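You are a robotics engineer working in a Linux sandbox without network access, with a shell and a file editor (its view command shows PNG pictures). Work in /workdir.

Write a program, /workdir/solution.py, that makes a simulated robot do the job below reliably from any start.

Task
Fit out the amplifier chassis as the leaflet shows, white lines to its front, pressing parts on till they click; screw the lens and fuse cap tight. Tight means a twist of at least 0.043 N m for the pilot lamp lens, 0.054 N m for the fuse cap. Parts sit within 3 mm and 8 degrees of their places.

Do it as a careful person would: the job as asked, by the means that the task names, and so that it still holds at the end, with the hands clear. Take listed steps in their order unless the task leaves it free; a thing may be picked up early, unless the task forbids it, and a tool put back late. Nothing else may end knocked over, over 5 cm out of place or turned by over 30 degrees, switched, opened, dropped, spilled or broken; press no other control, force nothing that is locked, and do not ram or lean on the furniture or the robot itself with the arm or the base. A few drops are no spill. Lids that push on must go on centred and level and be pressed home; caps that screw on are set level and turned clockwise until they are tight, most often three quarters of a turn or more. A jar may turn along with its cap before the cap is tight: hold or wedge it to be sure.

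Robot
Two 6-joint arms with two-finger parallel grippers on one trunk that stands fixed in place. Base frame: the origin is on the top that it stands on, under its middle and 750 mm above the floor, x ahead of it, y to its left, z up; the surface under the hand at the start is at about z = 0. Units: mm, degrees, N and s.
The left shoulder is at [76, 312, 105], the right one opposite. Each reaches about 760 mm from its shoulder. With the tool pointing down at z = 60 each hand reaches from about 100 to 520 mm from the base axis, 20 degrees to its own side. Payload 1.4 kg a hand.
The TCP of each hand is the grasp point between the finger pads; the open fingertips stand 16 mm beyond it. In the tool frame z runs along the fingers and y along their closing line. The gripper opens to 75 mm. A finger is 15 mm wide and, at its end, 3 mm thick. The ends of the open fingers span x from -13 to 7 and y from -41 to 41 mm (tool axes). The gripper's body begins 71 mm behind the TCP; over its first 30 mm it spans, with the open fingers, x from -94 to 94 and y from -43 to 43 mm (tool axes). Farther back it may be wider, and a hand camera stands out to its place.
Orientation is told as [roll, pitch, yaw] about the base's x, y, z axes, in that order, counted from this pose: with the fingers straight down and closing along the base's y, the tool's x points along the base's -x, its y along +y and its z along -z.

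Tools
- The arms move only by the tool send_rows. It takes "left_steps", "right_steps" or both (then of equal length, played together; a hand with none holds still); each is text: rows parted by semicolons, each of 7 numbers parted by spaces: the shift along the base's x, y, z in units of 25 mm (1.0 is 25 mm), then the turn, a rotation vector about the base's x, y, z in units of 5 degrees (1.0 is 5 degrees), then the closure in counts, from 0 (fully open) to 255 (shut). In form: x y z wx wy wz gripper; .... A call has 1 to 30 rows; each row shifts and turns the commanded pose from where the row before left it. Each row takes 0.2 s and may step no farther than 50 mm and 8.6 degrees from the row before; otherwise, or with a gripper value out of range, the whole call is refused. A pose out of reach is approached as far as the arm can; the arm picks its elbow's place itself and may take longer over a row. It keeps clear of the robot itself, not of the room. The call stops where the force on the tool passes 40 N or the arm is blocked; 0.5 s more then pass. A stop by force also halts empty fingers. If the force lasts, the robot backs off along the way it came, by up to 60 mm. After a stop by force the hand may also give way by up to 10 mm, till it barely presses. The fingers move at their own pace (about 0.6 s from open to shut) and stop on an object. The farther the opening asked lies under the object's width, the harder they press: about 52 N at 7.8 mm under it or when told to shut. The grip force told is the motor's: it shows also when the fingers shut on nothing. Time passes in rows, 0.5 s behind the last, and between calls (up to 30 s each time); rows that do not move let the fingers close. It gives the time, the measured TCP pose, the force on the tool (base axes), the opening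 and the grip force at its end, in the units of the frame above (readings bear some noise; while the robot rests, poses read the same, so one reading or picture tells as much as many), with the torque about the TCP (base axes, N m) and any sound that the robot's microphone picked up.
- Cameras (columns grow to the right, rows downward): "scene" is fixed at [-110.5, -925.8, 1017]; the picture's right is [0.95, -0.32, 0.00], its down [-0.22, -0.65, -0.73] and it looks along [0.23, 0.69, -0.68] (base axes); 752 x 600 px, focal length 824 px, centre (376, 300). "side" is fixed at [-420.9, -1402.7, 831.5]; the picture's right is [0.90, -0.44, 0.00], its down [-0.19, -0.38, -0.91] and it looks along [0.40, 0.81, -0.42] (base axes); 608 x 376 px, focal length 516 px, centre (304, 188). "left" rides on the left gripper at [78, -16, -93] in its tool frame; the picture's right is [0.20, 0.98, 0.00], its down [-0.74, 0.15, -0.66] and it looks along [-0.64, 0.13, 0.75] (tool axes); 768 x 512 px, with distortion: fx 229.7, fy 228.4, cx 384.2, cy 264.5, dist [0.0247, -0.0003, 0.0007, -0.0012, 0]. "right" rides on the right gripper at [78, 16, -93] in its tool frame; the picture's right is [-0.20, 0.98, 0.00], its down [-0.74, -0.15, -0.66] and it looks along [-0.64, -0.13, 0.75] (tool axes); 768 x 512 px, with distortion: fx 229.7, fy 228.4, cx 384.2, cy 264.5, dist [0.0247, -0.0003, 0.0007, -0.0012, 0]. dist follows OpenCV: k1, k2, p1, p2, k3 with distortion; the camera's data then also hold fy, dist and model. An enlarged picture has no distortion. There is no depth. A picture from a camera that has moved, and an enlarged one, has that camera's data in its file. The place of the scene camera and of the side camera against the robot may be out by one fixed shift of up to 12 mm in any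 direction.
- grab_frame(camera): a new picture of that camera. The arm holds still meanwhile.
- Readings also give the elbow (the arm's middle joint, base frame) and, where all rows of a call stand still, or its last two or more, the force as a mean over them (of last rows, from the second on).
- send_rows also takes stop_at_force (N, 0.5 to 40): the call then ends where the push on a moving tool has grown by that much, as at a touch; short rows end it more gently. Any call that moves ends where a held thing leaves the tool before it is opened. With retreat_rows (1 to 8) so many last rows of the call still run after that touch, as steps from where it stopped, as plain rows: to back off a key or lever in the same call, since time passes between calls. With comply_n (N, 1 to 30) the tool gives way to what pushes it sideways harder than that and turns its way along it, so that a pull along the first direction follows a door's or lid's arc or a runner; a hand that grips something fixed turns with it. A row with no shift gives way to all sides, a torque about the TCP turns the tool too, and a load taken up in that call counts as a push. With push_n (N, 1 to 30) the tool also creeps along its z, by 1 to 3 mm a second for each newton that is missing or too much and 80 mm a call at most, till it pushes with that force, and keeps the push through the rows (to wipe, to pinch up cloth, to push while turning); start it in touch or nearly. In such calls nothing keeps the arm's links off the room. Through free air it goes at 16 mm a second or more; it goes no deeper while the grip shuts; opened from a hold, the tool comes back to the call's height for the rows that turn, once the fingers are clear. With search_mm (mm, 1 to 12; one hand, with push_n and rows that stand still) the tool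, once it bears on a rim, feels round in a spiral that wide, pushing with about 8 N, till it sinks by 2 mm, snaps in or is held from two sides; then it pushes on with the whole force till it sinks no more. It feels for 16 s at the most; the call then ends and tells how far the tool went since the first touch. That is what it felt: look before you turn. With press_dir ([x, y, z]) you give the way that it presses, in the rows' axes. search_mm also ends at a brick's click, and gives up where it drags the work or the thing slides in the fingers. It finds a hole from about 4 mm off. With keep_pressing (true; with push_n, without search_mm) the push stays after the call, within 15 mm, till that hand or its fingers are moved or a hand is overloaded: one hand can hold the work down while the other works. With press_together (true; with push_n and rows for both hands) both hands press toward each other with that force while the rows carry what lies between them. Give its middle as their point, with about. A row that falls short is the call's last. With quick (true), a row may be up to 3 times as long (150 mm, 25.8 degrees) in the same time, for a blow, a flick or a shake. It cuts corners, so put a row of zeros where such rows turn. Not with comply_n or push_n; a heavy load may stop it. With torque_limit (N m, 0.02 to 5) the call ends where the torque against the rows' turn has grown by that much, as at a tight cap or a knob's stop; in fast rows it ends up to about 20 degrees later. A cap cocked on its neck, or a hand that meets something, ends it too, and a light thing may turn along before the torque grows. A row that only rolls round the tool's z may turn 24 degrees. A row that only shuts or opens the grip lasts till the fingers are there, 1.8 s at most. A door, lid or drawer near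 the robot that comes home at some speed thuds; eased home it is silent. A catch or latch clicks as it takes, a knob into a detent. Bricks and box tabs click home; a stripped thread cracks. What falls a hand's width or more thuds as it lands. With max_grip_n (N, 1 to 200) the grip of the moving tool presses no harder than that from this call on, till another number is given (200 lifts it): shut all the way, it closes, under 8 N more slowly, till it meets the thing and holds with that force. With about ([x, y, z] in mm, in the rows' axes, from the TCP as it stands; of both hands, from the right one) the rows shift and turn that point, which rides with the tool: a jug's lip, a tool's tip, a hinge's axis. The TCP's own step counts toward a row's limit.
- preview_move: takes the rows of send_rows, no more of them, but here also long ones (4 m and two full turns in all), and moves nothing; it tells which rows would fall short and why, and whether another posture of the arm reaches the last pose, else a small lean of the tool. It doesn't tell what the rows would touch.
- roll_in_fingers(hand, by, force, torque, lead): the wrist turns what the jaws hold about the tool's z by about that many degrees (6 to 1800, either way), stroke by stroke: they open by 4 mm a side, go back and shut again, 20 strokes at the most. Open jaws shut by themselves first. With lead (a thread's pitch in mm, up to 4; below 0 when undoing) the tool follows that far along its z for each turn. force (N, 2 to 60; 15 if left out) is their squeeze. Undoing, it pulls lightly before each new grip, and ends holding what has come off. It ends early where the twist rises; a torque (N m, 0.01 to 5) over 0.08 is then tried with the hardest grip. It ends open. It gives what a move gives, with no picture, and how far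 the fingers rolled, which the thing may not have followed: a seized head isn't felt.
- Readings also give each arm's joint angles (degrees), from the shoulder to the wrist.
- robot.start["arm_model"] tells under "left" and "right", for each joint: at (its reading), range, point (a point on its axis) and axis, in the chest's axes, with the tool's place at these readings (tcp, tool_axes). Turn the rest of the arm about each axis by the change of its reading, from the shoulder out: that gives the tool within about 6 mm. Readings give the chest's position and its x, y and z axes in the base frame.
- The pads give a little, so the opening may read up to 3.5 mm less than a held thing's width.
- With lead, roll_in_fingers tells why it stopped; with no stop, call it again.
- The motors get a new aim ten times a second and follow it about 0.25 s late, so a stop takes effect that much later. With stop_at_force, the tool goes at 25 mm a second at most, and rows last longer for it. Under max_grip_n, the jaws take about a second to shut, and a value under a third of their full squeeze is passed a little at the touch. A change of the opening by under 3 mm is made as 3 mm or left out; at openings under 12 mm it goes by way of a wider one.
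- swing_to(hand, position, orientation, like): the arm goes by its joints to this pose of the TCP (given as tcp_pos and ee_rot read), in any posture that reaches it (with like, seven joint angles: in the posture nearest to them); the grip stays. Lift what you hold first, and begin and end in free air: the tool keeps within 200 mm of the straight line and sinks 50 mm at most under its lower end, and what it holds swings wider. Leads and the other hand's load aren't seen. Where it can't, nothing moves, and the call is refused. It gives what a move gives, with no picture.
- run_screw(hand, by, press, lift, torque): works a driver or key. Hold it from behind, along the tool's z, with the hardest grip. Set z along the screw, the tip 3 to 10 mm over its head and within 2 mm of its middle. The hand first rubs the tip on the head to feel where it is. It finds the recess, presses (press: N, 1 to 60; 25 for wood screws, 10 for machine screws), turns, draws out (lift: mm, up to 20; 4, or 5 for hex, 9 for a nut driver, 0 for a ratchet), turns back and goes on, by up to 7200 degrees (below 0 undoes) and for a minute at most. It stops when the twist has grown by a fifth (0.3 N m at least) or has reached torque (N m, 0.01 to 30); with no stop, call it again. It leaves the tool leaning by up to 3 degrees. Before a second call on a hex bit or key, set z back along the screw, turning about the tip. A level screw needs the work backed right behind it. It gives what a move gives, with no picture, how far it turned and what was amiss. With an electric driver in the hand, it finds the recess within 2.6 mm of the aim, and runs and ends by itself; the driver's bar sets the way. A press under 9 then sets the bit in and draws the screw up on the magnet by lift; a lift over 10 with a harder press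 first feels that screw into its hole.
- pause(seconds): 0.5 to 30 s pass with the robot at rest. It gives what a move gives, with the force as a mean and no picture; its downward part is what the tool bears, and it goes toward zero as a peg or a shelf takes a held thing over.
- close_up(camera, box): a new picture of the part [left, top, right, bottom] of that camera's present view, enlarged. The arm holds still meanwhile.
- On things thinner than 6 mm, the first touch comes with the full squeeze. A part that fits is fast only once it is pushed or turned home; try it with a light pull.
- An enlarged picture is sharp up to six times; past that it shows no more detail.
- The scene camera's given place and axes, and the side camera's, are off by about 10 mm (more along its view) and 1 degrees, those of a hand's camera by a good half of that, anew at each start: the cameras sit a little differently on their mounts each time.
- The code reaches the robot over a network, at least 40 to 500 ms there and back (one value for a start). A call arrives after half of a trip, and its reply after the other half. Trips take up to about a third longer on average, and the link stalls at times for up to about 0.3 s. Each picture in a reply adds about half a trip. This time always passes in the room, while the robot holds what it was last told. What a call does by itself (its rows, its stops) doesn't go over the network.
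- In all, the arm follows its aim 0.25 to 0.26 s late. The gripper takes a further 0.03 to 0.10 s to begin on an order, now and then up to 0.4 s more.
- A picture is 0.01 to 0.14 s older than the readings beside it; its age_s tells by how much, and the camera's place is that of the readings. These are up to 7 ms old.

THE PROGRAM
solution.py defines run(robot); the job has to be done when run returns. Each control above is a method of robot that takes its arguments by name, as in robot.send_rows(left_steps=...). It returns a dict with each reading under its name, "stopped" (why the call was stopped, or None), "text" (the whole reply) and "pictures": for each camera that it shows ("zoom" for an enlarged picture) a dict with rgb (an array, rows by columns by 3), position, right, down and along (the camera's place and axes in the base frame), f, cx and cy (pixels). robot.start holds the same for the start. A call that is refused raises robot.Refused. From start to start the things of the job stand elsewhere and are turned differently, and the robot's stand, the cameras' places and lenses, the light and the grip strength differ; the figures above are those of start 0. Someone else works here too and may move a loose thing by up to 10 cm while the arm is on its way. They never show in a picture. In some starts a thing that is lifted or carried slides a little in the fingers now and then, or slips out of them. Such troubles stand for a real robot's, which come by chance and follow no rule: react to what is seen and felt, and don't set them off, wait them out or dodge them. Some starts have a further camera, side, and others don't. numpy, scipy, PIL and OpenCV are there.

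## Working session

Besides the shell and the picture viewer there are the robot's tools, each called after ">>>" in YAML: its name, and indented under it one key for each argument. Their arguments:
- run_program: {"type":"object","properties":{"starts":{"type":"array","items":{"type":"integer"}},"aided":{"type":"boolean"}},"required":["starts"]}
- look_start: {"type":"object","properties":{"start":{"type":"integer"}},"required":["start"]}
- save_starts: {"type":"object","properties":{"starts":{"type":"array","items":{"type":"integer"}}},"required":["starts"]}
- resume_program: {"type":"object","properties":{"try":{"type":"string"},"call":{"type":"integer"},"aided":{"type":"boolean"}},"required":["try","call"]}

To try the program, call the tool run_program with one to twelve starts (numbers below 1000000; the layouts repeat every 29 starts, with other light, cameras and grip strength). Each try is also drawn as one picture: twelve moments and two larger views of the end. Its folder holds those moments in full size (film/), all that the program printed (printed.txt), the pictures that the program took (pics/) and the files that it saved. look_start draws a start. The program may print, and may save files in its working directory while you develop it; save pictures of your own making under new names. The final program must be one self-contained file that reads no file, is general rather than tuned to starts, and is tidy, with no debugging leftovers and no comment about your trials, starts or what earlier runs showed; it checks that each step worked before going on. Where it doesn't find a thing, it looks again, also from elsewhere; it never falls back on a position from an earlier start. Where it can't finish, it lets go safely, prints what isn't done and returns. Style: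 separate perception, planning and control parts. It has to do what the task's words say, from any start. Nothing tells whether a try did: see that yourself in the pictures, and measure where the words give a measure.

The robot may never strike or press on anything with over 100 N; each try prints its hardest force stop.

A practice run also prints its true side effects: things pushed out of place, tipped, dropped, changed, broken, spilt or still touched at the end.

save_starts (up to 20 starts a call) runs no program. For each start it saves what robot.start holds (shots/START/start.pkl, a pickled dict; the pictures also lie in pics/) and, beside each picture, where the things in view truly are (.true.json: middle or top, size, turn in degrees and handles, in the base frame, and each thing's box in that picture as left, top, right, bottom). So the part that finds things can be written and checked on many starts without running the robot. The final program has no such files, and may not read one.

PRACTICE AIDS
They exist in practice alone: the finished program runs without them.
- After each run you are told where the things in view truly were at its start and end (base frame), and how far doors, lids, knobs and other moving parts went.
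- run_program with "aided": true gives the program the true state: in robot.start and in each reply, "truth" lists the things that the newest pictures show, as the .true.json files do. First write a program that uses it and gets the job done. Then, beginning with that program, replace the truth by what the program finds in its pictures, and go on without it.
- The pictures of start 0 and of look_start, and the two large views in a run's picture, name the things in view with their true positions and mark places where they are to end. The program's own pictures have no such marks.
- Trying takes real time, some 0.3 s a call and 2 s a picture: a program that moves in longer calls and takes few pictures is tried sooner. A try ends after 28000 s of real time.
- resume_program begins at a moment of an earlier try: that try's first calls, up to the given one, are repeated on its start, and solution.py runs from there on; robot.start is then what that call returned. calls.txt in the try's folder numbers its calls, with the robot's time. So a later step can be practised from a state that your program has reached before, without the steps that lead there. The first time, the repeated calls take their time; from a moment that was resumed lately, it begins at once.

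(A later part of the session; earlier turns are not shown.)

```bash
cd /workdir; ls runs | grep 040; for s in 516 545; do echo "=== $s"; grep -n -E "NUDGE|again|SEARCH|mirage|close_in|PRINT|LOOKROUND|round_for" runs/040_start$s/log.txt | cut -c1-220 | head -50; done
```

```text
040_start430
040_start431
040_start453
040_start458
040_start487
040_start516
040_start545
040_start574
040_start603
=== 516
15:  50   117   again #10 cam0.2 True moved 0.8 like 0.36 power tub [165.6 440.9 15.8] t92.8 l38? | err [ 0.6 -0.1 0.8] t93
16:  51   118   NUDGE way [-1.4 8.6 0.8] tip [174.4 390.6 7. ] z [3.9 5. -7.7] x [-2.2 8.7 4.5] stroke [0. 0. 0. -4.1 17.7 0. -4.1 17.7 0. -4.1 17.7 0. 0. 0. 0. ] true (array([165., 441.,  15.]), -245.0, 93)
23:  57   129   again #11 cam0.3 True moved 1.3 like 0.41 power tub [164.4 448.7 15.6] t92.8 l37? | err [0.4 0.7 0.6] t93
24:  57   129   NUDGED power tub [164.4 448.7 15.6] t92.8 l37? | err [0.4 0.7 0.6] t93 true (array([164., 448.,  15.]), -244.0, 93)
27:  61   145   again #12 cam0.3 False moved 0.0 like 0.00 power tub [164.4 448.7 15.6] t92.8 l37? | err [0.4 0.7 0.6] t93
28:  61   145  SEARCH power tube [164.4 448.7 15.6]
29:  67   154   again #14 cam0.5 True moved 23.3 like 0.78 black kno [ 72.2 425. 15.9] t180.0 l1?
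30:  70   156   again #15 cam0.5 False moved 0.0 like 0.32 black kno [182.5 475.1 9.6] t92.4 l-80?
31:  73   160   again #16 unplaced cam0.0 False moved 0.0 like -0.13 black kno [182.5 475.1 9.6] t92.4 l-80?
32:  79   170   again #18 unplaced cam0.0 False moved 0.0 like 0.00 black kno [173.4 432.2 9.4] t0.0 l2?
33:  82   175   again #19 cam0.3 True moved 4.6 like 0.34 black kno [170.9 436. 9.7] t0.0 l2?
34:  85   179   again #20 cam0.1 False moved 0.0 like -0.17 black kno [199. 505.9 15.7] t54.4 l53?
35:  88   185   again #21 unplaced cam0.0 False moved 0.0 like 0.00 black kno [199. 505.9 15.7] t54.4 l53?
36:  94   196   again #23 cam0.7 False moved 0.0 like 0.12 pilot lam [ 68.5 362.9 19.4] t109.9
37:  97   199   again #24 cam0.6 False moved 0.0 like -0.10 pilot lam [ 68.5 362.9 19.4] t109.9
38: 103   209   again #26 unplaced cam0.0 False moved 0.0 like -0.10 power tub [189. 522.6 18.4] t98.0 l-3?
39: 106   211   again #27 unplaced cam0.0 False moved 0.0 like -0.22 power tub [189. 522.6 18.4] t98.0 l-3?
41: 109   216   again #28 unplaced cam0.0 False moved 0.0 like 0.09 black kno [209. 503.8 10.7] t104.1 l1?
42: 112   223   again #29 unplaced cam0.0 True moved 5.8 like 0.37 black kno [213. 508. 10.7] t98.5 l-71?
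45: 121   237  SEARCH power tube [164.4 448.7 15.6]
47: 163   303   again #46 cam0.5 False moved 0.0 like -0.57 shield [-46.7 169.9 72.7] t95.7
48: 166   305   again #47 cam0.3 False moved 0.0 like -0.51 shield [-46.7 169.9 72.7] t95.7
49: 169   308   again #48 cam0.1 False moved 0.0 like -0.67 shield [-20.4 170.1 75.1] t95.8
50: 172   311   again #49 cam0.2 False moved 0.0 like -0.39 shield [-20.4 170.1 75.1] t95.8
51: 178   318   again #51 cam0.9 False moved 0.0 like -0.21 shield [-141. 312.4 13.3] t90.7
52: 181   321   again #52 cam0.0 False moved 0.0 like -0.60 shield [-141. 312.4 13.3] t90.7
53: 196   347   again #57 unplaced cam0.0 False moved 0.0 like -0.77 shield [-231.5 279.5 16.8] t97.5
54: 199   349   again #58 unplaced cam0.0 False moved 0.0 like -0.85 shield [-231.5 279.5 16.8] t97.5
55: 205   362   again #60 cam0.5 False moved 0.0 like -0.49 red knob [ 46.9 192.7 52.8] t69.1 l0?
56: 208   364   again #61 cam0.2 False moved 0.0 like -0.48 red knob [ 46.9 192.7 52.8] t69.1 l0?
57: 211   367   again #62 cam0.3 True moved 4.3 like 0.50 red knob [ 26.9 191.8 42.9] t91.9 l-1?
58: 220   381   again #65 cam0.3 False moved 0.0 like -0.49 shield [69. 94.9 57.5] t100.9
59: 223   383   again #66 cam0.6 False moved 0.0 like -0.91 shield [69. 94.9 57.5] t100.9
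60: 226   386   again #67 cam0.4 True moved 3.6 like 0.44 red knob [81.5 87.4 21.8] t93.9 l90?
61: 235   398   again #70 cam0.4 False moved 0.0 like -0.41 power tub [ 30.5 63.4 109.8] t28.7 l-7?
62: 238   400   again #71 cam0.3 False moved 0.0 like -0.38 power tub [ 30.5 63.4 109.8] t28.7 l-7?
64: 248   415   again #74 cam0.6 False moved 0.0 like -0.47 power tub [-86.4 51.8 98. ] t24.9 l-0?
65: 251   419   again #75 cam0.2 False moved 0.0 like -0.51 power tub [-86.4 51.8 98. ] t24.9 l-0?
66: 260   433   again #78 cam0.3 False moved 0.0 like -0.00 shield [ 28.4 -66.9 126. ] t96.4
67: 263   435   again #79 cam0.3 False moved 0.0 like -0.06 shield [ 28.4 -66.9 126. ] t96.4
68: 274   458   again #82 unplaced cam0.0 False moved 0.0 like -0.28 shield [ 98.8 -123.9 40.6] t0.0
69: 277   464   again #83 unplaced cam57.6 False moved 0.0 like 0.00 shield [ 98.8 -123.9 40.6] t0.0
70: 283   473   again #85 unplaced cam113.9 False moved 0.0 like -0.21 shield [ 89.7 -271.6 40.5] t0.0
71: 286   476   again #86 unplaced cam132.7 False moved 0.0 like -0.35 shield [ 89.7 -271.6 40.5] t0.0
72: 295   489   again #89 cam0.1 False moved 0.0 like -0.61 power tub [ -80.2 -129.2 93.3] t44.0 l-14?
73: 298   494   again #90 cam0.2 False moved 0.0 like -0.41 power tub [ -80.2 -129.2 93.3] t44.0 l-14?
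74: 304   502   again #92 unplaced cam0.0 False moved 0.0 like -0.59 power tub [ 47.9 -397.7 42.8] t43.3 l1?
75: 307   505   again #93 cam0.2 False moved 0.0 like -0.58 power tub [ 47.9 -397.7 42.8] t43.3 l1?
76: 313   512   again #95 cam0.3 False moved 0.0 like -0.22 power tub [ -42.1 -418.1 28.2] t82.2 l-20?
77: 316   516   again #96 unplaced cam0.0 False moved 0.0 like -0.17 power tub [ -42.1 -418.1 28.2] t82.2 l-20?
=== 545
17:  49   124 PRINT power tube: the left arm finds no clear path
25:  56   171   again #10 cam0.4 True moved 2.9 like 0.39 power tub [166.2 438.6 17.1] t88.8 l-8? | err [ 1.2 -2.4 2.1] t93
29:  59   207   again #11 unplaced cam0.0 True moved 4.1 like 0.44 power tub [169.3 440.8 15.7] t92.8 l23? | err [ 4.3 -0.2 0.7] t93
33:  62   237   again #12 unplaced cam0.0 True moved 4.3 like 0.47 power tub [172. 437.4 15.9] t92.8 l16? | err [ 7. -3.6 0.9] t93
34:  63   239   NUDGE way [-0.1 -3.2 -0.2] tip [170.1 485.5 18. ] z [6. -3.3 -7.3] x [-7.7 -0. -6.4] stroke [0. 0. 0. 3.1 -15.8 0. 3.1 -15.8 0. 3.1 -15.8 0. 0. 0. 0. ] true (array([165., 441.,  15.]), -245.0, 93)
41:  70   251   again #13 unplaced cam0.0 True moved 2.1 like 0.50 power tub [168.7 434.7 15.9] t92.8 l20? | err [ 3.7 -0.3 0.9] t93
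42:  70   251   NUDGED power tub [168.7 434.7 15.9] t92.8 l20? | err [ 3.7 -0.3 0.9] t93 true (array([165., 435.,  15.]), -245.0, 93)
45:  73   284   again #14 cam0.2 True moved 2.9 like 0.47 power tub [166. 435.7 15.7] t92.8 l21? | err [1. 0.7 0.7] t93
46:  74   287   NUDGE way [-0.2 9.2 0.2] tip [172.7 382.6 13.5] z [4.1 4.6 -7.8] x [-3.5 8.8 3.4] stroke [0. 0. 0. -4.3 21.9 0. -4.3 21.9 0. -4.3 21.9 0. 0. 0. 0. ] true (array([165., 435.,  15.]), -245.0, 93)
50:  78   291     close_in True 4 [0.5 1. 1. ] tcp[167.2 376.2 25.9] F[0. 0.3 0.4] Mz-0.01 gap0.0 g43 aim[-1.1 -1.1 0.1]
54:  82   300   again #15 cam0.2 True moved 2.1 like 0.56 power tub [164.7 444.8 15.4] t92.8 l17? | err [ 0.7 -0.2 0.4] t93
55:  82   300   NUDGED power tub [164.7 444.8 15.4] t92.8 l17? | err [ 0.7 -0.2 0.4] t93 true (array([164., 445.,  15.]), -249.0, 93)
58:  85   337   again #16 cam0.3 False moved 0.0 like 0.00 power tub [164.7 444.8 15.4] t92.8 l17? | err [ 0.7 -0.2 0.4] t93
59:  85   337  SEARCH power tube [164.7 444.8 15.4]
61:  92   349   again #18 cam0.4 False moved 0.0 like -0.17 black kno [ 67.3 468.8 11.3] t85.6 l0?
62:  95   355   again #19 cam0.5 False moved 0.0 like -0.34 black kno [ 67.3 468.8 11.3] t85.6 l0?
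65:  98   361   again #20 cam0.2 True moved 6.3 like 0.66 black kno [170. 467.9 11.4] t92.2 l-1?
66: 101   365   again #21 cam0.4 True moved 3.3 like 0.81 fuse cap [ 72.3 367.1 21.6] t0.0
67: 104   367   again #22 cam0.2 False moved 0.0 like -0.24 pilot lam [101.2 399.6 12. ] t71.6
68: 107   371   again #23 cam0.3 False moved 0.0 like -0.34 pilot lam [101.2 399.6 12. ] t71.6
69: 119   392   again #27 unplaced cam0.0 False moved 0.0 like 0.16 black kno [202.9 503.3 10.3] t98.5 l90?
70: 122   398   again #28 unplaced cam0.0 False moved 0.0 like 0.01 black kno [202.9 503.3 10.3] t98.5 l90?
72: 128   409   again #30 cam0.1 False moved 0.0 like -0.16 pilot lam [100.3 412.9 12.3] t77.7
73: 131   413   again #31 cam0.8 False moved 0.0 like -0.32 pilot lam [100.3 412.9 12.3] t77.7
74: 137   423   again #33 cam0.8 False moved 0.0 like -0.03 pilot lam [ 96.2 390.7 8.6] t99.8
75: 140   427   again #34 cam0.5 True moved 7.3 like 0.34 pilot lam [ 93.4 397.4 8.2] t119.4
79: 146   435  SEARCH power tube [164.7 444.8 15.4]
80: 155   457   again #39 unplaced cam0.0 False moved 0.0 like -0.28 black kno [200.5 505. 14.6] t57.0 l52?
81: 158   464   again #40 unplaced cam0.0 False moved 0.0 like -0.01 black kno [200.5 505. 14.6] t57.0 l52?
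82: 167   478   again #43 unplaced cam0.0 False moved 0.0 like -0.00 black kno [206.1 505.2 10.6] t102.7 l-0?
83: 170   484   again #44 unplaced cam0.0 True moved 7.3 like 0.41 black kno [211.3 510.3 11.1] t111.8 l-32?
86: 212   557   again #58 cam0.2 False moved 0.0 like -0.48 power tub [-83.8 463.3 45.9] t31.6 l7?
87: 215   560   again #59 cam0.3 False moved 0.0 like -0.50 power tub [-83.8 463.3 45.9] t31.6 l7?
88: 224   577   again #62 cam0.2 False moved 0.0 like -0.51 red knob [ 70.6 193.4 50.9] t110.4 l-0?
89: 227   581   again #63 cam0.5 False moved 0.0 like -0.54 red knob [ 70.6 193.4 50.9] t110.4 l-0?
90: 230   584   again #64 cam0.4 False moved 0.0 like -0.52 red knob [ 50. 194.1 49.5] t111.4 l0?
91: 233   590   again #65 cam0.4 False moved 0.0 like -0.64 red knob [ 50. 194.1 49.5] t111.4 l0?
92: 245   608   again #69 cam0.2 True moved 25.5 like 0.49 red knob [ 79.3 -57.4 23.2] t93.4 l90?
93: 251   615   again #71 cam0.1 False moved 0.0 like -0.35 power tub [ 31.2 12.6 111.6] t27.2 l-0?
94: 254   618   again #72 cam0.6 False moved 0.0 like -0.35 power tub [ 31.2 12.6 111.6] t27.2 l-0?
95: 266   636   again #76 cam0.3 False moved 0.0 like -0.41 power tub [ 5.5 -23.6 111.6] t26.7 l4?
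96: 269   639   again #77 cam0.5 False moved 0.0 like -0.39 power tub [ 5.5 -23.6 111.6] t26.7 l4?
97: 272   643   again #78 cam0.4 True moved 7.5 like 0.43 red knob [ 80.8 -46.9 41.7] t93.2 l179?
98: 278   650   again #80 cam0.5 False moved 0.0 like -0.27 power tub [ 29.7 -184.1 164. ] t36.2 l10?
99: 281   653   again #81 cam0.5 False moved 0.0 like -0.47 power tub [ 29.7 -184.1 164. ] t36.2 l10?
100: 287   663   again #83 cam0.5 False moved 0.0 like -0.55 power tub [ -84.1 -149.3 91.7] t49.4 l13?
101: 290   668   again #84 cam1.0 False moved 0.0 like -0.35 power tub [ -84.1 -149.3 91.7] t49.4 l13?
102: 297   681   again #86 unplaced cam0.0 True moved 28.5 like 0.70 power tub [ 83.5 -114.9 27.7] t114.9 l-10?
104: 297   681  SEARCH power tube [83.5 -114.9 27.7]
106: 314   740   again #91 unplaced cam0.0 False moved 0.0 like -0.42 power tub [ -11.3 -317.5 47.4] t27.1 l-3?
```

```bash
cd /workdir; cat exp/h.py; cat exp/x6.py; cat b.sh l.sh
```

```text
# ---------------------------------------------------------------- development harness
import resource, pickle, time, builtins, traceback, os
np.set_printoptions(precision=1,suppress=True,linewidth=190)
_out=open('log.txt','w'); _pk=open('views.pkl','wb')
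START=int(os.getcwd().split('start')[-1]) if 'start' in os.getcwd() else 0
CYS={0:100,1:200,2:100,3:200,4:200,5:200,6:200,7:50,8:100,9:200,10:100,11:150,12:200,13:200,14:150,15:50,16:100,17:100,18:150,19:200,20:200,21:200,22:200,23:150,24:100,25:100,26:100,27:50,28:150}
NAMES={POWER:'power',RECTIFIER:'rect',CAPACITOR:'filter',PREAMP:'preamp',SHIELD:'tube sh',FUSE:'mains',LENS:'pilot',CAP:'fuse cap',BLACK_KNOB:'ampl',RED_KNOB:'ampl'}
class H: t=0; calls=0; truth=[]; n=0; job=None; loud=False; t0=time.time()
def log(*a): builtins.print(f'{H.calls:4d} {H.t:5.0f}',*[re.sub(' +',' ',str(x)).replace('[ ','[') if isinstance(x,np.ndarray) else x for x in a],file=_out,flush=True)
def print(*a):
    log('PRINT',*a)
    if a[0].startswith(('LEFT','Stopped')): builtins.print(*a)
def usage(): r=resource.getrusage(0); return f'cpu {r.ru_utime+r.ru_stime:.0f} mem {r.ru_maxrss//1024} real {time.time()-H.t0:.0f}'
class Spy:
    def __init__(s,robot): s.robot=robot; s.start=robot.start; s.Refused=robot.Refused
    def __getattr__(s,n):
        f=getattr(s.robot,n)
        def g(**k):
            H.calls+=1
            try: r=f(**k)
            except s.Refused as e: log('   REFUSED',str(e)[:300]); raise
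            H.t=r.get('t',H.t)
            if r.get('truth'): H.truth=r['truth']
            if n not in('grab_frame','close_up'):
                x=' | '.join(l for l in r['text'].split('\n') if not l.startswith(('left_','right_','chest','t:','truth')) and l.strip() and "joints allow" not in l and not l.startswith("head pan") and not l.startswith('stops so far'))
                if x: log('   >',x[:260])
            return r
        return g
def true_of(part):
    ts=[(vec(*t['centre'])-(259.0,CYS[START%29],0),t) for t in H.truth if t['name'].startswith(NAMES[part.kind]) and 'centre' in t]
    if not ts: return None
    p,t=min(ts,key=lambda x:norm(x[0]-part.middle)); return p,t['yaw']-90,t['tilt']
def tell(part):
    s=f"{part.kind.name[:9]} {re.sub(' +',' ',str(part.middle))} t{part.tilt:.1f}"+(f" l{heading(part.T[:3,0]):.0f}{'' if part.line_seen else '?'}" if part.kind.line else ''); t=true_of(part)
    if t and norm(t[0]-part.middle)<25: s+=f" | err {re.sub(' +',' ',str(part.middle-t[0]))} t{t[2]}"+(f" dl{wrap(heading(part.T[:3,0])-t[1]):.0f}" if part.kind.line and t[2]<30 else '')
    return s
def keep(view,tag,**more):
    d={k:v for k,v in view.__dict__.items() if k!='rgb'}; H.n+=1
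    d.update(more,tag=tag,n=H.n,call=H.calls,shot=dict(view.shot.__dict__),truth=H.truth,jpg=cv2.imencode('.jpg',view.rgb[...,::-1],[cv2.IMWRITE_JPEG_QUALITY,95])[1],
             parts=[(p.kind.name,p.T.copy(),p.line_seen,p.fitted) for p in H.job.cell.parts])
    pickle.dump(d,_pk); _pk.flush(); return f'#{H.n}'
class _P(pickle.Pickler):
    def persistent_id(s,o):
        if isinstance(o,Spy): return 'robot'
        if isinstance(o,Kind): return 'kind:'+o.name
        if isinstance(o,Ground): return 'ground'
        if isinstance(o,type) and globals().get(o.__name__) is o and o.__module__==Spy.__module__: return o.__name__
class _U(pickle.Unpickler):
    def persistent_load(s,n):
        if n.startswith('kind:'): return next(k for k in KINDS if k.name==n[5:])
        return s.spy if n=='robot' else Ground() if n=='ground' else globals()[n]
def checkpoint(): _P(open(f'ck_{H.calls}.pkl','wb')).dump((H.calls,H.job))
def restore(robot,path):
    u=_U(open(path,'rb')); u.spy=Spy(robot); H.calls,H.job=u.load(); H.job.cell.__dict__.setdefault('mirages',[])
    for p in H.job.cell.parts: p.__dict__.setdefault('doubts',0); p.__dict__.setdefault('nudges',[])
    return H.job
def hook(owner,name):
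    def deco(f):
        old=owner[name] if isinstance(owner,dict) else getattr(owner,name)
        def new(*a,**k): return f(old,*a,**k)
        owner.__setitem__(name,new) if isinstance(owner,dict) else setattr(owner,name,new)
    return deco
def st(arm):
    r=arm.reply; T=arm.tool; A=arm.aimed
    s=f"F{vec(*r[arm.name+'_force'])} Mz{r[arm.name+'_moment'][2]:.2f} gap{arm.gap:.1f} g{r[arm.name+'_gripper_force']:.0f} aim{A[:3,3]-T[:3,3]}"
    return re.sub(' +',' ',(f"foot{arm.part.T[:3,3]} t{arm.part.tilt:.1f} " if arm.part else f"tcp{T[:3,3]} ")+s).replace('[ ','[')
G=globals()
@hook(Cell,'scan_of')
def _(old,cell,arm,whole,view,target,without=None):
    s=old(cell,arm,whole,view,target,without); s.tag=keep(view,'scan',arm=arm.name,target=target,placed=whole.placed,without=next((i for i,p in enumerate(cell.parts) if p is without),None))
    s.tag+=('' if whole.placed else ' unplaced')+f' cam{norm(whole.eye-arm.model.camera(whole.shot)[:3,3]):.1f}'; return s
@hook(Cell,'overview')
def _(old,cell,arm):
    T=arm.tool; v=old(cell,arm); d=arm.tool[:3,3]-T[:3,3]
    if norm(d)>1.5 and not cell.unseen[arm.name]: log('   model moved',d)
    return v
@hook(G,'find_again')
def _(old,part,scan,ground,others):
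    m=part.middle; r=old(part,scan,ground,others); log('  again',scan.tag,r,f'moved {norm(part.middle-m):.1f} like {likeness(part,[scan]):.2f}',tell(part)); pickle.dump(dict(tag='result',n=H.n,kind=part.kind.name,T=part.T),_pk); return r
@hook(G,'find_in_hand')
def _(old,part,tool,scan):
    m=part.middle; r=old(part,tool,scan); log('  inhand',scan.tag,'SLID' if r else '','by',part.middle-m,f'like {likeness(part,[scan]):.2f}',tell(part)); pickle.dump(dict(tag='result',n=H.n,kind=part.kind.name,T=part.T),_pk); return r
@hook(G,'find_in_place')
def _(old,part,scans):
    r=old(part,scans); log('  inplace',scans[0].tag,r,f'like {likeness(part,scans):.2f}',tell(part)); pickle.dump(dict(tag='result',n=H.n,kind=part.kind.name,T=part.T),_pk); return r
@hook(Cell,'survey')
def _(old,cell,arm):
    n=len(cell.parts); old(cell,arm); log('SURVEY',arm.name,arm.model.x[:6],'leaflet',None if cell.leaflet is None else vec(*cell.leaflet[:2,3],heading(cell.leaflet[:3,0])),'missing',{k.name:c for k,c in cell.missing().items() if c and (k in LAID_OUT[arm.name] or k is FUSE)},usage())
    for p in cell.parts[n:]: log('    ',tell(p),f'sc{p.score:.0f}')
@hook(Cell,'search')
def _(old,cell,kind,near,*a,**k):
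    log(' SEARCH',kind.name,near); before=list(cell.parts); r=old(cell,kind,near,*a,**k); log(' searched',r,[tell(p) for p in cell.parts if p not in before]); return r
@hook(Job,'fill')
def _(old,job,seat):
    checkpoint(); log('SEAT',seat.name,seat.kind.name,usage()); old(job,seat)
@hook(Job,'take')
def _(old,job,m,tool): old(job,m,tool); log('  taken',st(m.arm))
@hook(Job,'nudge')
def _(old,job,m,tool):
    H.loud=True
    try: old(job,m,tool)
    finally: H.loud=False
@hook(Job,'approach')
def _(old,job,m):
    tool=m.part.T@m.grip; log(' TAKE',m.arm.name,'SEAT' if m.seated else 'park' if m.stroke is None else 'ROLL',f"c{m.cost:.1f}",m.part.middle,f"t{m.part.tilt:.0f} lean{angle_between(m.grip[:3,2],-EZ):.0f} h{m.grip[2,3]:.0f} gap{m.gap:.0f} tool{angle_between(tool[:3,2],-EZ):.0f}>{angle_between((m.place@m.grip)[:3,2],-EZ):.0f} to",m.place[:3,3],f't{angle_between(m.place[:3,2],EZ):.0f}')
    r=old(job,m)
    if r is None: log('  replan')
    return r
@hook(Arm,'grip')
def _(old,arm,part,force):
    T=arm.tool; old(arm,part,force); log('  grip moved',arm.tool[:3,3]-T[:3,3],st(arm))
@hook(Arm,'release')
def _(old,arm,gap,gently=False):
    T=arm.tool; s=st(arm); old(arm,gap,gently); log('  release',s,'moved',arm.tool[:3,3]-T[:3,3])
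@hook(Arm,'press')
def _(old,arm,q,force): r=old(arm,q,force); log('  press',force,st(arm),'CLICK' if arm.clicked else ''); return r
@hook(Arm,'close_in')
def _(old,arm,T,*a):
    n=H.calls; r=old(arm,T,*a); d=(inv(T)@arm.tool)[:3,3]
    if not r or norm(d)>1.5: log('    close_in',r,H.calls-n,d,st(arm))
    return r
@hook(Cell,'get_clear')
def _(old,cell,arm):
    T=arm.tool; old(cell,arm); log('   get_clear',arm.name,arm.tool[:3,3]-T[:3,3])
@hook(Arm,'twist')
def _(old,arm,poses,torque):
    T=arm.tool; r=old(arm,poses,torque); log('  twist',f'{len(poses)*6} got {-heading((arm.tool@inv(T))[:3,0])%360:.0f}',r,st(arm)); return r
@hook(Arm,'glide')
def _(old,arm,*poses,**k):
    old(arm,*poses,**k)
    if H.loud: log('    glide',len(poses),st(arm))
@hook(Arm,'settle')
def _(old,arm,T,*a):
    d=pose_gap(arm.tool,T); n=H.calls; loud,H.loud=H.loud,False; old(arm,T,*a); H.loud=loud; e=pose_gap(arm.tool,T)
    if max(e)>1.2 or H.loud: log(f'    settle {d[0]:.1f}/{d[1]:.1f} > {e[0]:.1f}/{e[1]:.1f} in {H.calls-n}')
@hook(Arm,'rub')
def _(old,arm,poses,force): old(arm,poses,force); log('    rub',force,st(arm))
for _n in('slip_past','touch_down','is_stuck','is_caught'):
    @hook(Job,_n)
    def _(old,job,*a,_n=_n):
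        loud,H.loud=H.loud,True
        try: r=old(job,*a)
        finally: H.loud=loud
        log('  '+_n,r); return r
@hook(Job,'sweep')
def _(old,*a): r=old(*a); log('  sweep',r); return r
@hook(Cell,'travel')
def _(old,cell,arm,goal,gap=None):
    t=H.t; old(cell,arm,goal,gap); d=pose_gap(arm.tool,arm.model.tool(goal))
    if d[0]>5 or H.t-t>14: log(f'   travel off {d[0]:.1f}/{d[1]:.1f} {H.t-t:.0f}s',arm.q,goal)
@hook(Arm,'picture')
def _(old,arm,box=None):
    T=arm.read; v=old(arm,box); d=pose_gap(T,arm.read)
    if box is None: H.creep.append(d)
    if d[0]>1.2: log(f'   crept {d[0]:.1f}/{d[1]:.1f}')
    return v
H.creep=[]
SUBSETS=None
def run(robot):
    cv2.setNumThreads(1); job=H.job=Job(Spy(robot))
    try:
        if SUBSETS: job.seats=[job.seats[i] for i in SUBSETS[START//29%len(SUBSETS)]]
        try: job.run()
        except (Setback,GiveUp) as reason: print(f"Stopped: {reason}.")
        job.finish(); log('creep',np.median(H.creep,0)*10,np.max(H.creep,0)*10); print('LEFT',[s.name for s in job.seats],usage())
    except Exception: log(traceback.format_exc()); builtins.print('EXC')

# replays of 430/431/453/458, and the tube under the tray alone
@hook(Job,'nudge')
def _(old,job,m,tool):
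    p=m.part; log('  NUDGE way',m.place[:3,3]-p.T[:3,3],'tip',apply(tool,16*EZ),'z',tool[:3,2]*10,'x',tool[:3,0]*10,'stroke',np.array(m.stroke).ravel(),'true',true_of(p))
    old(job,m,tool); log('  NUDGED',tell(p),'true',true_of(p))
@hook(Job,'run')
def _(old,job):
    if START in (430,431): job.seats=job.seats[:4]; return old(job)
    if START==453: job.seats=job.seats[:6]; return old(job)
    if START==458: job.seats=job.seats[:2]; return old(job)
    cell=job.cell; cell.unfold(); cell.survey(cell.arms[0]); cell.complete_survey(cell.arms[0]); cell.rest(cell.arms[1]) if 0 else None
    for p in cell.parts:
        if p.kind is POWER and p.middle[0]<100: p.fitted=True
    job.seats=job.seats[:1]; cell.arms[1].__dict__['_skip']=True
    job.fill(job.seats[0]); job.seats.pop(0)
@hook(Job,'park')
def _(old,job,m):
    old(job,m)
    if START not in (430,431,453,458) and m.part.middle[0]<100: raise GiveUp('FREED')
#!/bin/sh
# ./b.sh NAME: src + logging harness + exp/NAME.py ; ./b.sh alone: the deliverable
if [ -z "$1" ]; then cat src/*.py > solution.py; else cat src/*.py exp/h.py exp/$1.py > solution.py; fi; python -c "import ast;ast.parse(open('solution.py').read())"
#!/bin/sh
# ./l.sh RUN START [from] [to] [width]
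grep -v "joints allow a turn" runs/$1_start$2/log.txt | grep -v "^ *[0-9]* *[0-9]*      [a-z]* .* sc[0-9]*$" | cut -c1-${5:-170} | sed -n "${3:-1},${4:-9999}p"
```

```bash
cd /workdir; for s in 458 487; do echo "=== $s"; grep -n -E "NUDGE|again|SEARCH|searched|TAKE|close_in|PRINT|grip moved|taken" runs/040_start$s/log.txt | cut -c1-230 | head -60; done
```

```text
=== 458
35:  83   140  TAKE left park c39.8 [-40.3 348.7 24.6] t93 lean90 h55 gap28 tool4>3 to [-95. 438.3 26.6] t93
37:  86   144   again #17 cam0.3 True moved 1.0 like 0.84 power tub [-39.7 349.4 24.3] t92.8 l-41? | err [ 0.3 0.4 -0.7] t93
38:  92   152   grip moved [0.5 -0.3 -0.1] foot[-13.4 377.3 26.2] t92.8 F[-0.7 -0.7 -0.4] Mz0.00 gap27.3 g55 aim[-0.6 0.1 0.2]
39:  93   154   taken foot[-7.8 375.2 48.8] t92.4 F[-1. 0.6 0.1] Mz0.03 gap27.3 g55 aim[-0.3 1.7 2.5]
48: 103   166  TAKE left park c20.1 [-93.9 398.9 23.4] t93 lean57 h54 gap28 tool36>57 to [-95. 370. 9.] t0
51: 106   169   again #19 cam0.5 True moved 3.6 like 0.70 power tub [-96.9 400.9 24.1] t92.8 l2? | err [0.1 0.9 0.1] t93
52: 110   175   grip moved [0.2 -0.2 -0.4] foot[-96.3 439.2 26. ] t92.8 F[-0.9 0.7 0.3] Mz-0.02 gap27.3 g55 aim[0.5 -0.6 0.4]
53: 111   178   taken foot[-136.3 435.8 47.8] t92.4 F[0.3 0.7 -0.7] Mz-0.02 gap27.3 g55 aim[2.2 3.3 3.3]
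60: 120   193  TAKE left SEAT c5.1 [-94. 371.2 48.1] t1 lean0 h58 gap28 tool1>0 to [51. 140. 61.] t0
63: 123   198   again #21 cam0.5 True moved 2.4 like 0.80 power tub [-96.1 370.7 47.1] t0.0 l96? | err [-0.1 -0.3 -0.9] t0 dl-14
66: 126   202   again #22 cam0.2 True moved 0.7 like 1.06 power tub [-95.6 370.4 47.5] t0.0 l110 | err [ 0.4 -0.6 -0.5] t0 dl-0
68: 126   202  TAKE left SEAT c3.7 [-95.6 370.4 47.5] t0 lean0 h58 gap28 tool0>0 to [51. 140. 61.] t0
69: 130   211   again #23 cam0.3 True moved 0.6 like 0.87 power tub [-95. 370.6 47.5] t0.0 l108 | err [ 1. -0.4 -0.5] t0 dl-2
70: 134   217   grip moved [0.1 -0.6 -0.8] foot[-95. 370.6 9.1] t0.0 F[1. 0.1 0.2] Mz-0.01 gap27.6 g55 aim[0.4 0.6 0.9]
71: 135   219   taken foot[-96.8 368.2 30.8] t0.7 F[0.6 0.4 -1.8] Mz0.02 gap27.6 g55 aim[0.7 1.3 3.3]
83: 152   246  TAKE left ROLL c39.2 [165.6 441.6 16.5] t93 lean116 h-24 gap0 tool42>42 to [173.7 408.6 18.4] t93
86: 156   285   again #26 cam0.6 True moved 0.2 like 0.38 power tub [165.8 441.5 16.6] t92.8 l37? | err [0.8 0.5 1.6] t93
87: 157   287   NUDGE way [0.6 4.7 -0.1] tip [173.8 386. 15.6] z [4.5 4.9 -7.4] x [-2.6 8.7 4.2] stroke [0. 0. 0. -4.4 17.9 0. -4.4 17.9 0. -4.4 17.9 0. 0. 0. 0. ] true (array([165., 441.,  15.]), -245.0, 93)
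94: 163   297   again #27 cam0.2 True moved 3.3 like 0.34 power tub [165.2 442.6 16. ] t92.8 l38? | err [0.2 0.6 1. ] t93
95: 163   297   NUDGED power tub [165.2 442.6 16. ] t92.8 l38? | err [0.2 0.6 1. ] t93 true (array([165., 442.,  15.]), -246.0, 93)
96: 163   297  TAKE left ROLL c57.7 [165.2 442.6 16. ] t93 lean123 h-20 gap0 tool43>43 to [171.7 411.9 17.9] t93
98: 166   330   again #28 cam0.3 False moved 0.0 like 0.38 power tub [165.2 442.6 16. ] t92.8 l38? | err [0.2 0.6 1. ] t93
99: 166   330  SEARCH power tube [165.2 442.6 16. ]
108: 179   360   again #31 cam0.1 False moved 0.0 like 0.09 power tub [166. 443.1 16.2] t92.8 l38? | err [1. 1.1 1.2] t93
111: 182   365   again #32 cam0.4 True moved 1.2 like 0.58 power tub [165. 443.3 15.6] t92.8 l37? | err [-0. 1.3 0.6] t93
112: 182   365  searched True ['power tub [165. 443.3 15.6] t92.8 l37? | err [-0. 1.3 0.6] t93']
114: 182   365  TAKE left ROLL c52.5 [165. 443.3 15.6] t93 lean83 h39 gap0 tool45>45 to [179.8 407.3 17.5] t93
117: 185   398   again #33 cam0.2 True moved 1.2 like 0.52 power tub [165.4 442.6 16.5] t92.8 l33? | err [0.4 0.6 1.5] t93
118: 186   400   NUDGE way [6.1 2.1 -0.9] tip [143.1 435.6 12. ] z [7. -0.1 -7.1] x [0.5 -10. 0.6] stroke [0. 0. 0. 14.2 3. 0. 14.2 3. 0. 14.2 3. 0. 0. 0. 0. ] true (array([165., 442.,  15.]), -246.0, 93)
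127: 192   409   again #34 cam0.4 True moved 0.5 like 0.63 power tub [171.7 445.1 15.4] t92.8 l29? | err [0.7 1.1 0.4] t93
128: 192   409   NUDGED power tub [171.7 445.1 15.4] t92.8 l29? | err [0.7 1.1 0.4] t93 true (array([171., 444.,  15.]), -257.0, 93)
129: 192   409  TAKE left ROLL c32.2 [171.7 445.1 15.4] t93 lean76 h77 gap0 tool57>57 to [160.9 406.6 17.3] t93
133: 195   436   again #35 cam0.5 True moved 1.7 like 0.66 power tub [170.7 444.3 16.5] t92.8 l15? | err [-0.3 0.3 1.5] t93
134: 196   438   NUDGE way [-9.2 0.6 -1.1] tip [175.5 479.6 33.1] z [8. -2.8 -5.4] x [-4.7 -8.5 -2.5] stroke [0. 0. 3. -0. -0. -4.5 -0. -0. -4.5 -0. -0. -4.5 -32.2 -0.7 -4.5 -32.2 -0.7 -4.5 -32.2 -0.7 10. ] true (array([171., 444.
138: 198   440     close_in True 2 [-0.6 0.1 -1.4] tcp[161.9 485. 45.5] F[1.1 0.5 0.3] Mz0.00 gap0.0 g42 aim[0.9 -1. -0.8]
143: 203   450   again #36 unplaced cam0.0 True moved 12.0 like 0.60 power tub [172. 443.4 16. ] t92.8 l22? | err [ 2. -0.6 1. ] t93
144: 203   450   NUDGED power tub [172. 443.4 16. ] t92.8 l22? | err [ 2. -0.6 1. ] t93 true (array([170., 444.,  15.]), -257.0, 93)
145: 203   450  TAKE left ROLL c58.5 [172. 443.4 16. ] t93 lean127 h-19 gap0 tool41>41 to [171.7 414.5 17.9] t93
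147: 207   489   again #37 cam0.4 False moved 0.0 like 0.00 power tub [172. 443.4 16. ] t92.8 l22? | err [ 2. -0.6 1. ] t93
148: 207   489  SEARCH power tube [172. 443.4 16. ]
157: 217   514  searched True ['power tub [173.4 446. 15.4] t92.8 l48? | err [3.4 2. 0.4] t93']
159: 217   514  TAKE left ROLL c58.4 [173.4 446. 15.4] t93 lean76 h89 gap0 tool42>42 to [175.7 395.9 17.3] t93
162: 220   545   again #40 unplaced cam0.0 True moved 2.9 like 0.47 power tub [172.7 443.3 16.2] t92.8 l16? | err [ 2.7 -0.7 1.2] t93
163: 221   546   NUDGE way [4.2 -9.1 -0.9] tip [175. 489.9 15.2] z [6. -3. -7.4] x [-7.9 -3.2 -5.2] stroke [0. 0. 0. 0.8 -18.5 0. 0.8 -18.5 0. 0.8 -18.5 0. 0. 0. 0. ] true (array([170., 444.,  15.]), -257.0, 93)
167: 225   551     close_in True 4 [-1. -1.4 -0.5] tcp[165.9 493.9 28.5] F[1.5 1.8 1.5] Mz0.04 gap0.0 g43 aim[-0.6 0.8 -1.5]
173: 229   559   again #41 cam0.6 True moved 1.2 like 0.45 power tub [173.3 434.9 16. ] t92.8 l15? | err [ 3.3 -1.1 1. ] t93
174: 229   559   NUDGED power tub [173.3 434.9 16. ] t92.8 l15? | err [ 3.3 -1.1 1. ] t93 true (array([170., 436.,  15.]), -258.0, 93)
175: 229   559  TAKE left ROLL c50.9 [173.3 434.9 16. ] t93 lean71 h91 gap0 tool54>54 to [171. 392.4 17.9] t93
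179: 232   587   again #42 unplaced cam0.0 True moved 2.4 like 0.39 power tub [175.4 435.7 15.2] t92.8 l6? | err [ 5.4 -0.3 0.2] t93
180: 233   589   NUDGE way [-4.7 -5. 0.8] tip [179.7 483.7 19.2] z [7.2 -3.6 -6. ] x [-6.8 -1.9 -7.1] stroke [0. 0. 0. -0.7 -12.9 0. -0.7 -12.9 0. -0.7 -12.9 0. 0. 0. 0. ] true (array([170., 436.,  15.]), -258.0, 93)
183: 235   592     close_in False 2 [-4.5 -2. -3.5] tcp[168.4 489.6 34.8] F[-0.4 0.6 2.4] Mz0.03 gap0.0 g42 aim[-0.3 -0.3 -6. ]
188: 238   594   again #43 unplaced cam0.0 True moved 6.8 like 0.40 power tub [173.6 437.4 16.6] t92.8 l13? | err [3.6 1.4 1.6] t93
189: 238   594   NUDGED power tub [173.6 437.4 16.6] t92.8 l13? | err [3.6 1.4 1.6] t93 true (array([170., 436.,  15.]), -258.0, 93)
190: 238   594  TAKE left ROLL c68.0 [173.6 437.4 16.6] t93 lean118 h-22 gap0 tool38>38 to [175.6 407.1 18.5] t93
192: 241   626   again #44 cam0.4 True moved 5.7 like 0.32 power tub [168. 436.3 16.5] t92.8 l10? | err [-2. 0.3 1.5] t93
193: 242   628   NUDGE way [6.9 9.1 0.1] tip [169.3 383.4 14.9] z [4.4 4.3 -7.8] x [-2.1 9. 3.8] stroke [0. 0. 0. -1.3 19.1 0. -1.3 19.1 0. -1.3 19.1 0. 0. 0. 0. ] true (array([170., 436.,  15.]), -258.0, 93)
200: 248   638   again #45 cam0.2 False moved 0.0 like 0.00 power tub [173.1 445.3 16.6] t92.8 l13? | err [2.1 4.3 1.6] t93
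201: 250   638   again #46 cam0.2 False moved 0.0 like 0.00 power tub [168. 436.3 16.5] t92.8 l10? | err [-3. -4.7 1.5] t93
202: 250   638  SEARCH power tube [168. 436.3 16.5]
209: 258   657  searched True ['power tub [172. 443.7 16.5] t89.4 l-2? | err [1. 2.7 1.5] t93']
=== 487
13:  47    91  TAKE left ROLL c32.3 [166.8 441.8 15.8] t93 lean68 h92 gap0 tool41>41 to [176.9 397.6 17.7] t93
15:  51   126   again #10 unplaced cam0.0 True moved 1.1 like 0.56 power tub [165.7 441.9 15.9] t92.8 l23? | err [0.7 0.9 0.9] t93
16:  52   128   NUDGE way [3.1 -6.9 -0.1] tip [160.2 489.6 13.9] z [5.9 -3. -7.5] x [-7.9 -0.2 -6.1] stroke [0. 0. 0. 3.5 -15.1 0. 3.5 -15.1 0. 3.5 -15.1 0. 0. 0. 0. ] true (array([165., 441.,  15.]), -245.0, 93)
20:  56   133     close_in True 4 [-1.6 -0.9 -2. ] tcp[150.7 494.2 28.7] F[-2.9 -1.5 2.4] Mz0.09 gap0.0 g41 aim[0. 0.2 -2.7]
24:  60   141   again #11 unplaced cam0.0 True moved 6.6 like 0.55 power tub [166.2 441.2 15.8] t92.8 l26? | err [1.2 1.2 0.8] t93
25:  60   141   NUDGED power tub [166.2 441.2 15.8] t92.8 l26? | err [1.2 1.2 0.8] t93 true (array([165., 440.,  15.]), -245.0, 93)
26:  60   141  TAKE left ROLL c41.3 [166.2 441.2 15.8] t93 lean117 h-18 gap0 tool40>40 to [172.4 412.7 17.7] t93
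28:  63   177   again #12 unplaced cam0.0 True moved 1.7 like 0.43 power tub [165. 440. 16.1] t92.8 l25? | err [-0. 0. 1.1] t93
29:  64   179   NUDGE way [-0.4 10.2 -0.3] tip [174.2 391.7 7.9] z [3.9 5.1 -7.6] x [-2.4 8.6 4.5] stroke [0. 0. 0. -3.6 16.5 0. -3.6 16.5 0. -3.6 16.5 0. 0. 0. 0. ] true (array([165., 440.,  15.]), -245.0, 93)
36:  70   189   again #13 cam0.1 True moved 2.0 like 0.44 power tub [163.5 448.3 15.5] t92.8 l22? | err [-0.5 0.3 0.5] t93
37:  70   189   NUDGED power tub [163.5 448.3 15.5] t92.8 l22? | err [-0.5 0.3 0.5] t93 true (array([164., 448.,  15.]), -247.0, 93)
38:  70   189  TAKE left park c60.6 [163.5 448.3 15.5] t93 lean92 h70 gap28 tool23>5 to [-116.7 520. 17.6] t93
41:  74   205   again #14 cam0.1 False moved 0.0 like 0.00 power tub [163.5 448.3 15.5] t92.8 l22? | err [-0.5 0.3 0.5] t93
42:  74   205  SEARCH power tube [163.5 448.3 15.5]
43:  80   218   again #16 unplaced cam0.0 False moved 0.0 like -0.28 black kno [155.1 471.5 9.5] t98.5 l-80?
44:  83   220   again #17 unplaced cam0.0 False moved 0.0 like -0.45 black kno [155.1 471.5 9.5] t98.5 l-80?
45:  86   224   again #18 cam0.4 True moved 2.4 like 0.47 pilot lam [ 68.5 365.8 18.6] t123.5
46:  89   229   again #19 cam0.2 False moved 0.0 like 0.26 fuse cap [183.8 479.2 11.4] t96.7
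47:  92   234   again #20 unplaced cam0.0 True moved 44.0 like 0.65 fuse cap [212.3 512.6 14.1] t118.5
48:  95   237  searched True ['pilot lam [ 68.5 365.8 18.6] t123.5', 'fuse cap [212.3 512.6 14.1] t118.5', 'power tub [165.1 448.8 16.2] t92.8 l38? | err [1.1 0.8 1.2] t93']
50:  95   237  TAKE left park c59.2 [165.1 448.8 16.2] t93 lean92 h69 gap28 tool25>1 to [-116.7 520. 17.6] t93
51:  98   249   again #22 cam0.7 False moved 0.0 like 0.04 power tub [165.1 448.8 16.2] t92.8 l38? | err [1.1 0.8 1.2] t93
52: 102   255   grip moved [0.3 1.1 -0.1] foot[173.4 411.4 18.1] t92.8 F[0.5 0.7 0.4] Mz0.00 gap27.1 g55 aim[0.4 -1.1 -0.4]
53: 103   259   taken foot[131.1 383.7 38.3] t93.4 F[-0.8 -0.7 -0.8] Mz-0.01 gap27.1 g55 aim[1.1 2.7 6.6]
62: 113   275 PRINT Stopped: FREED.
64: 114   280 PRINT LEFT ['first power socket'] cpu 127 mem 324 real 542
```

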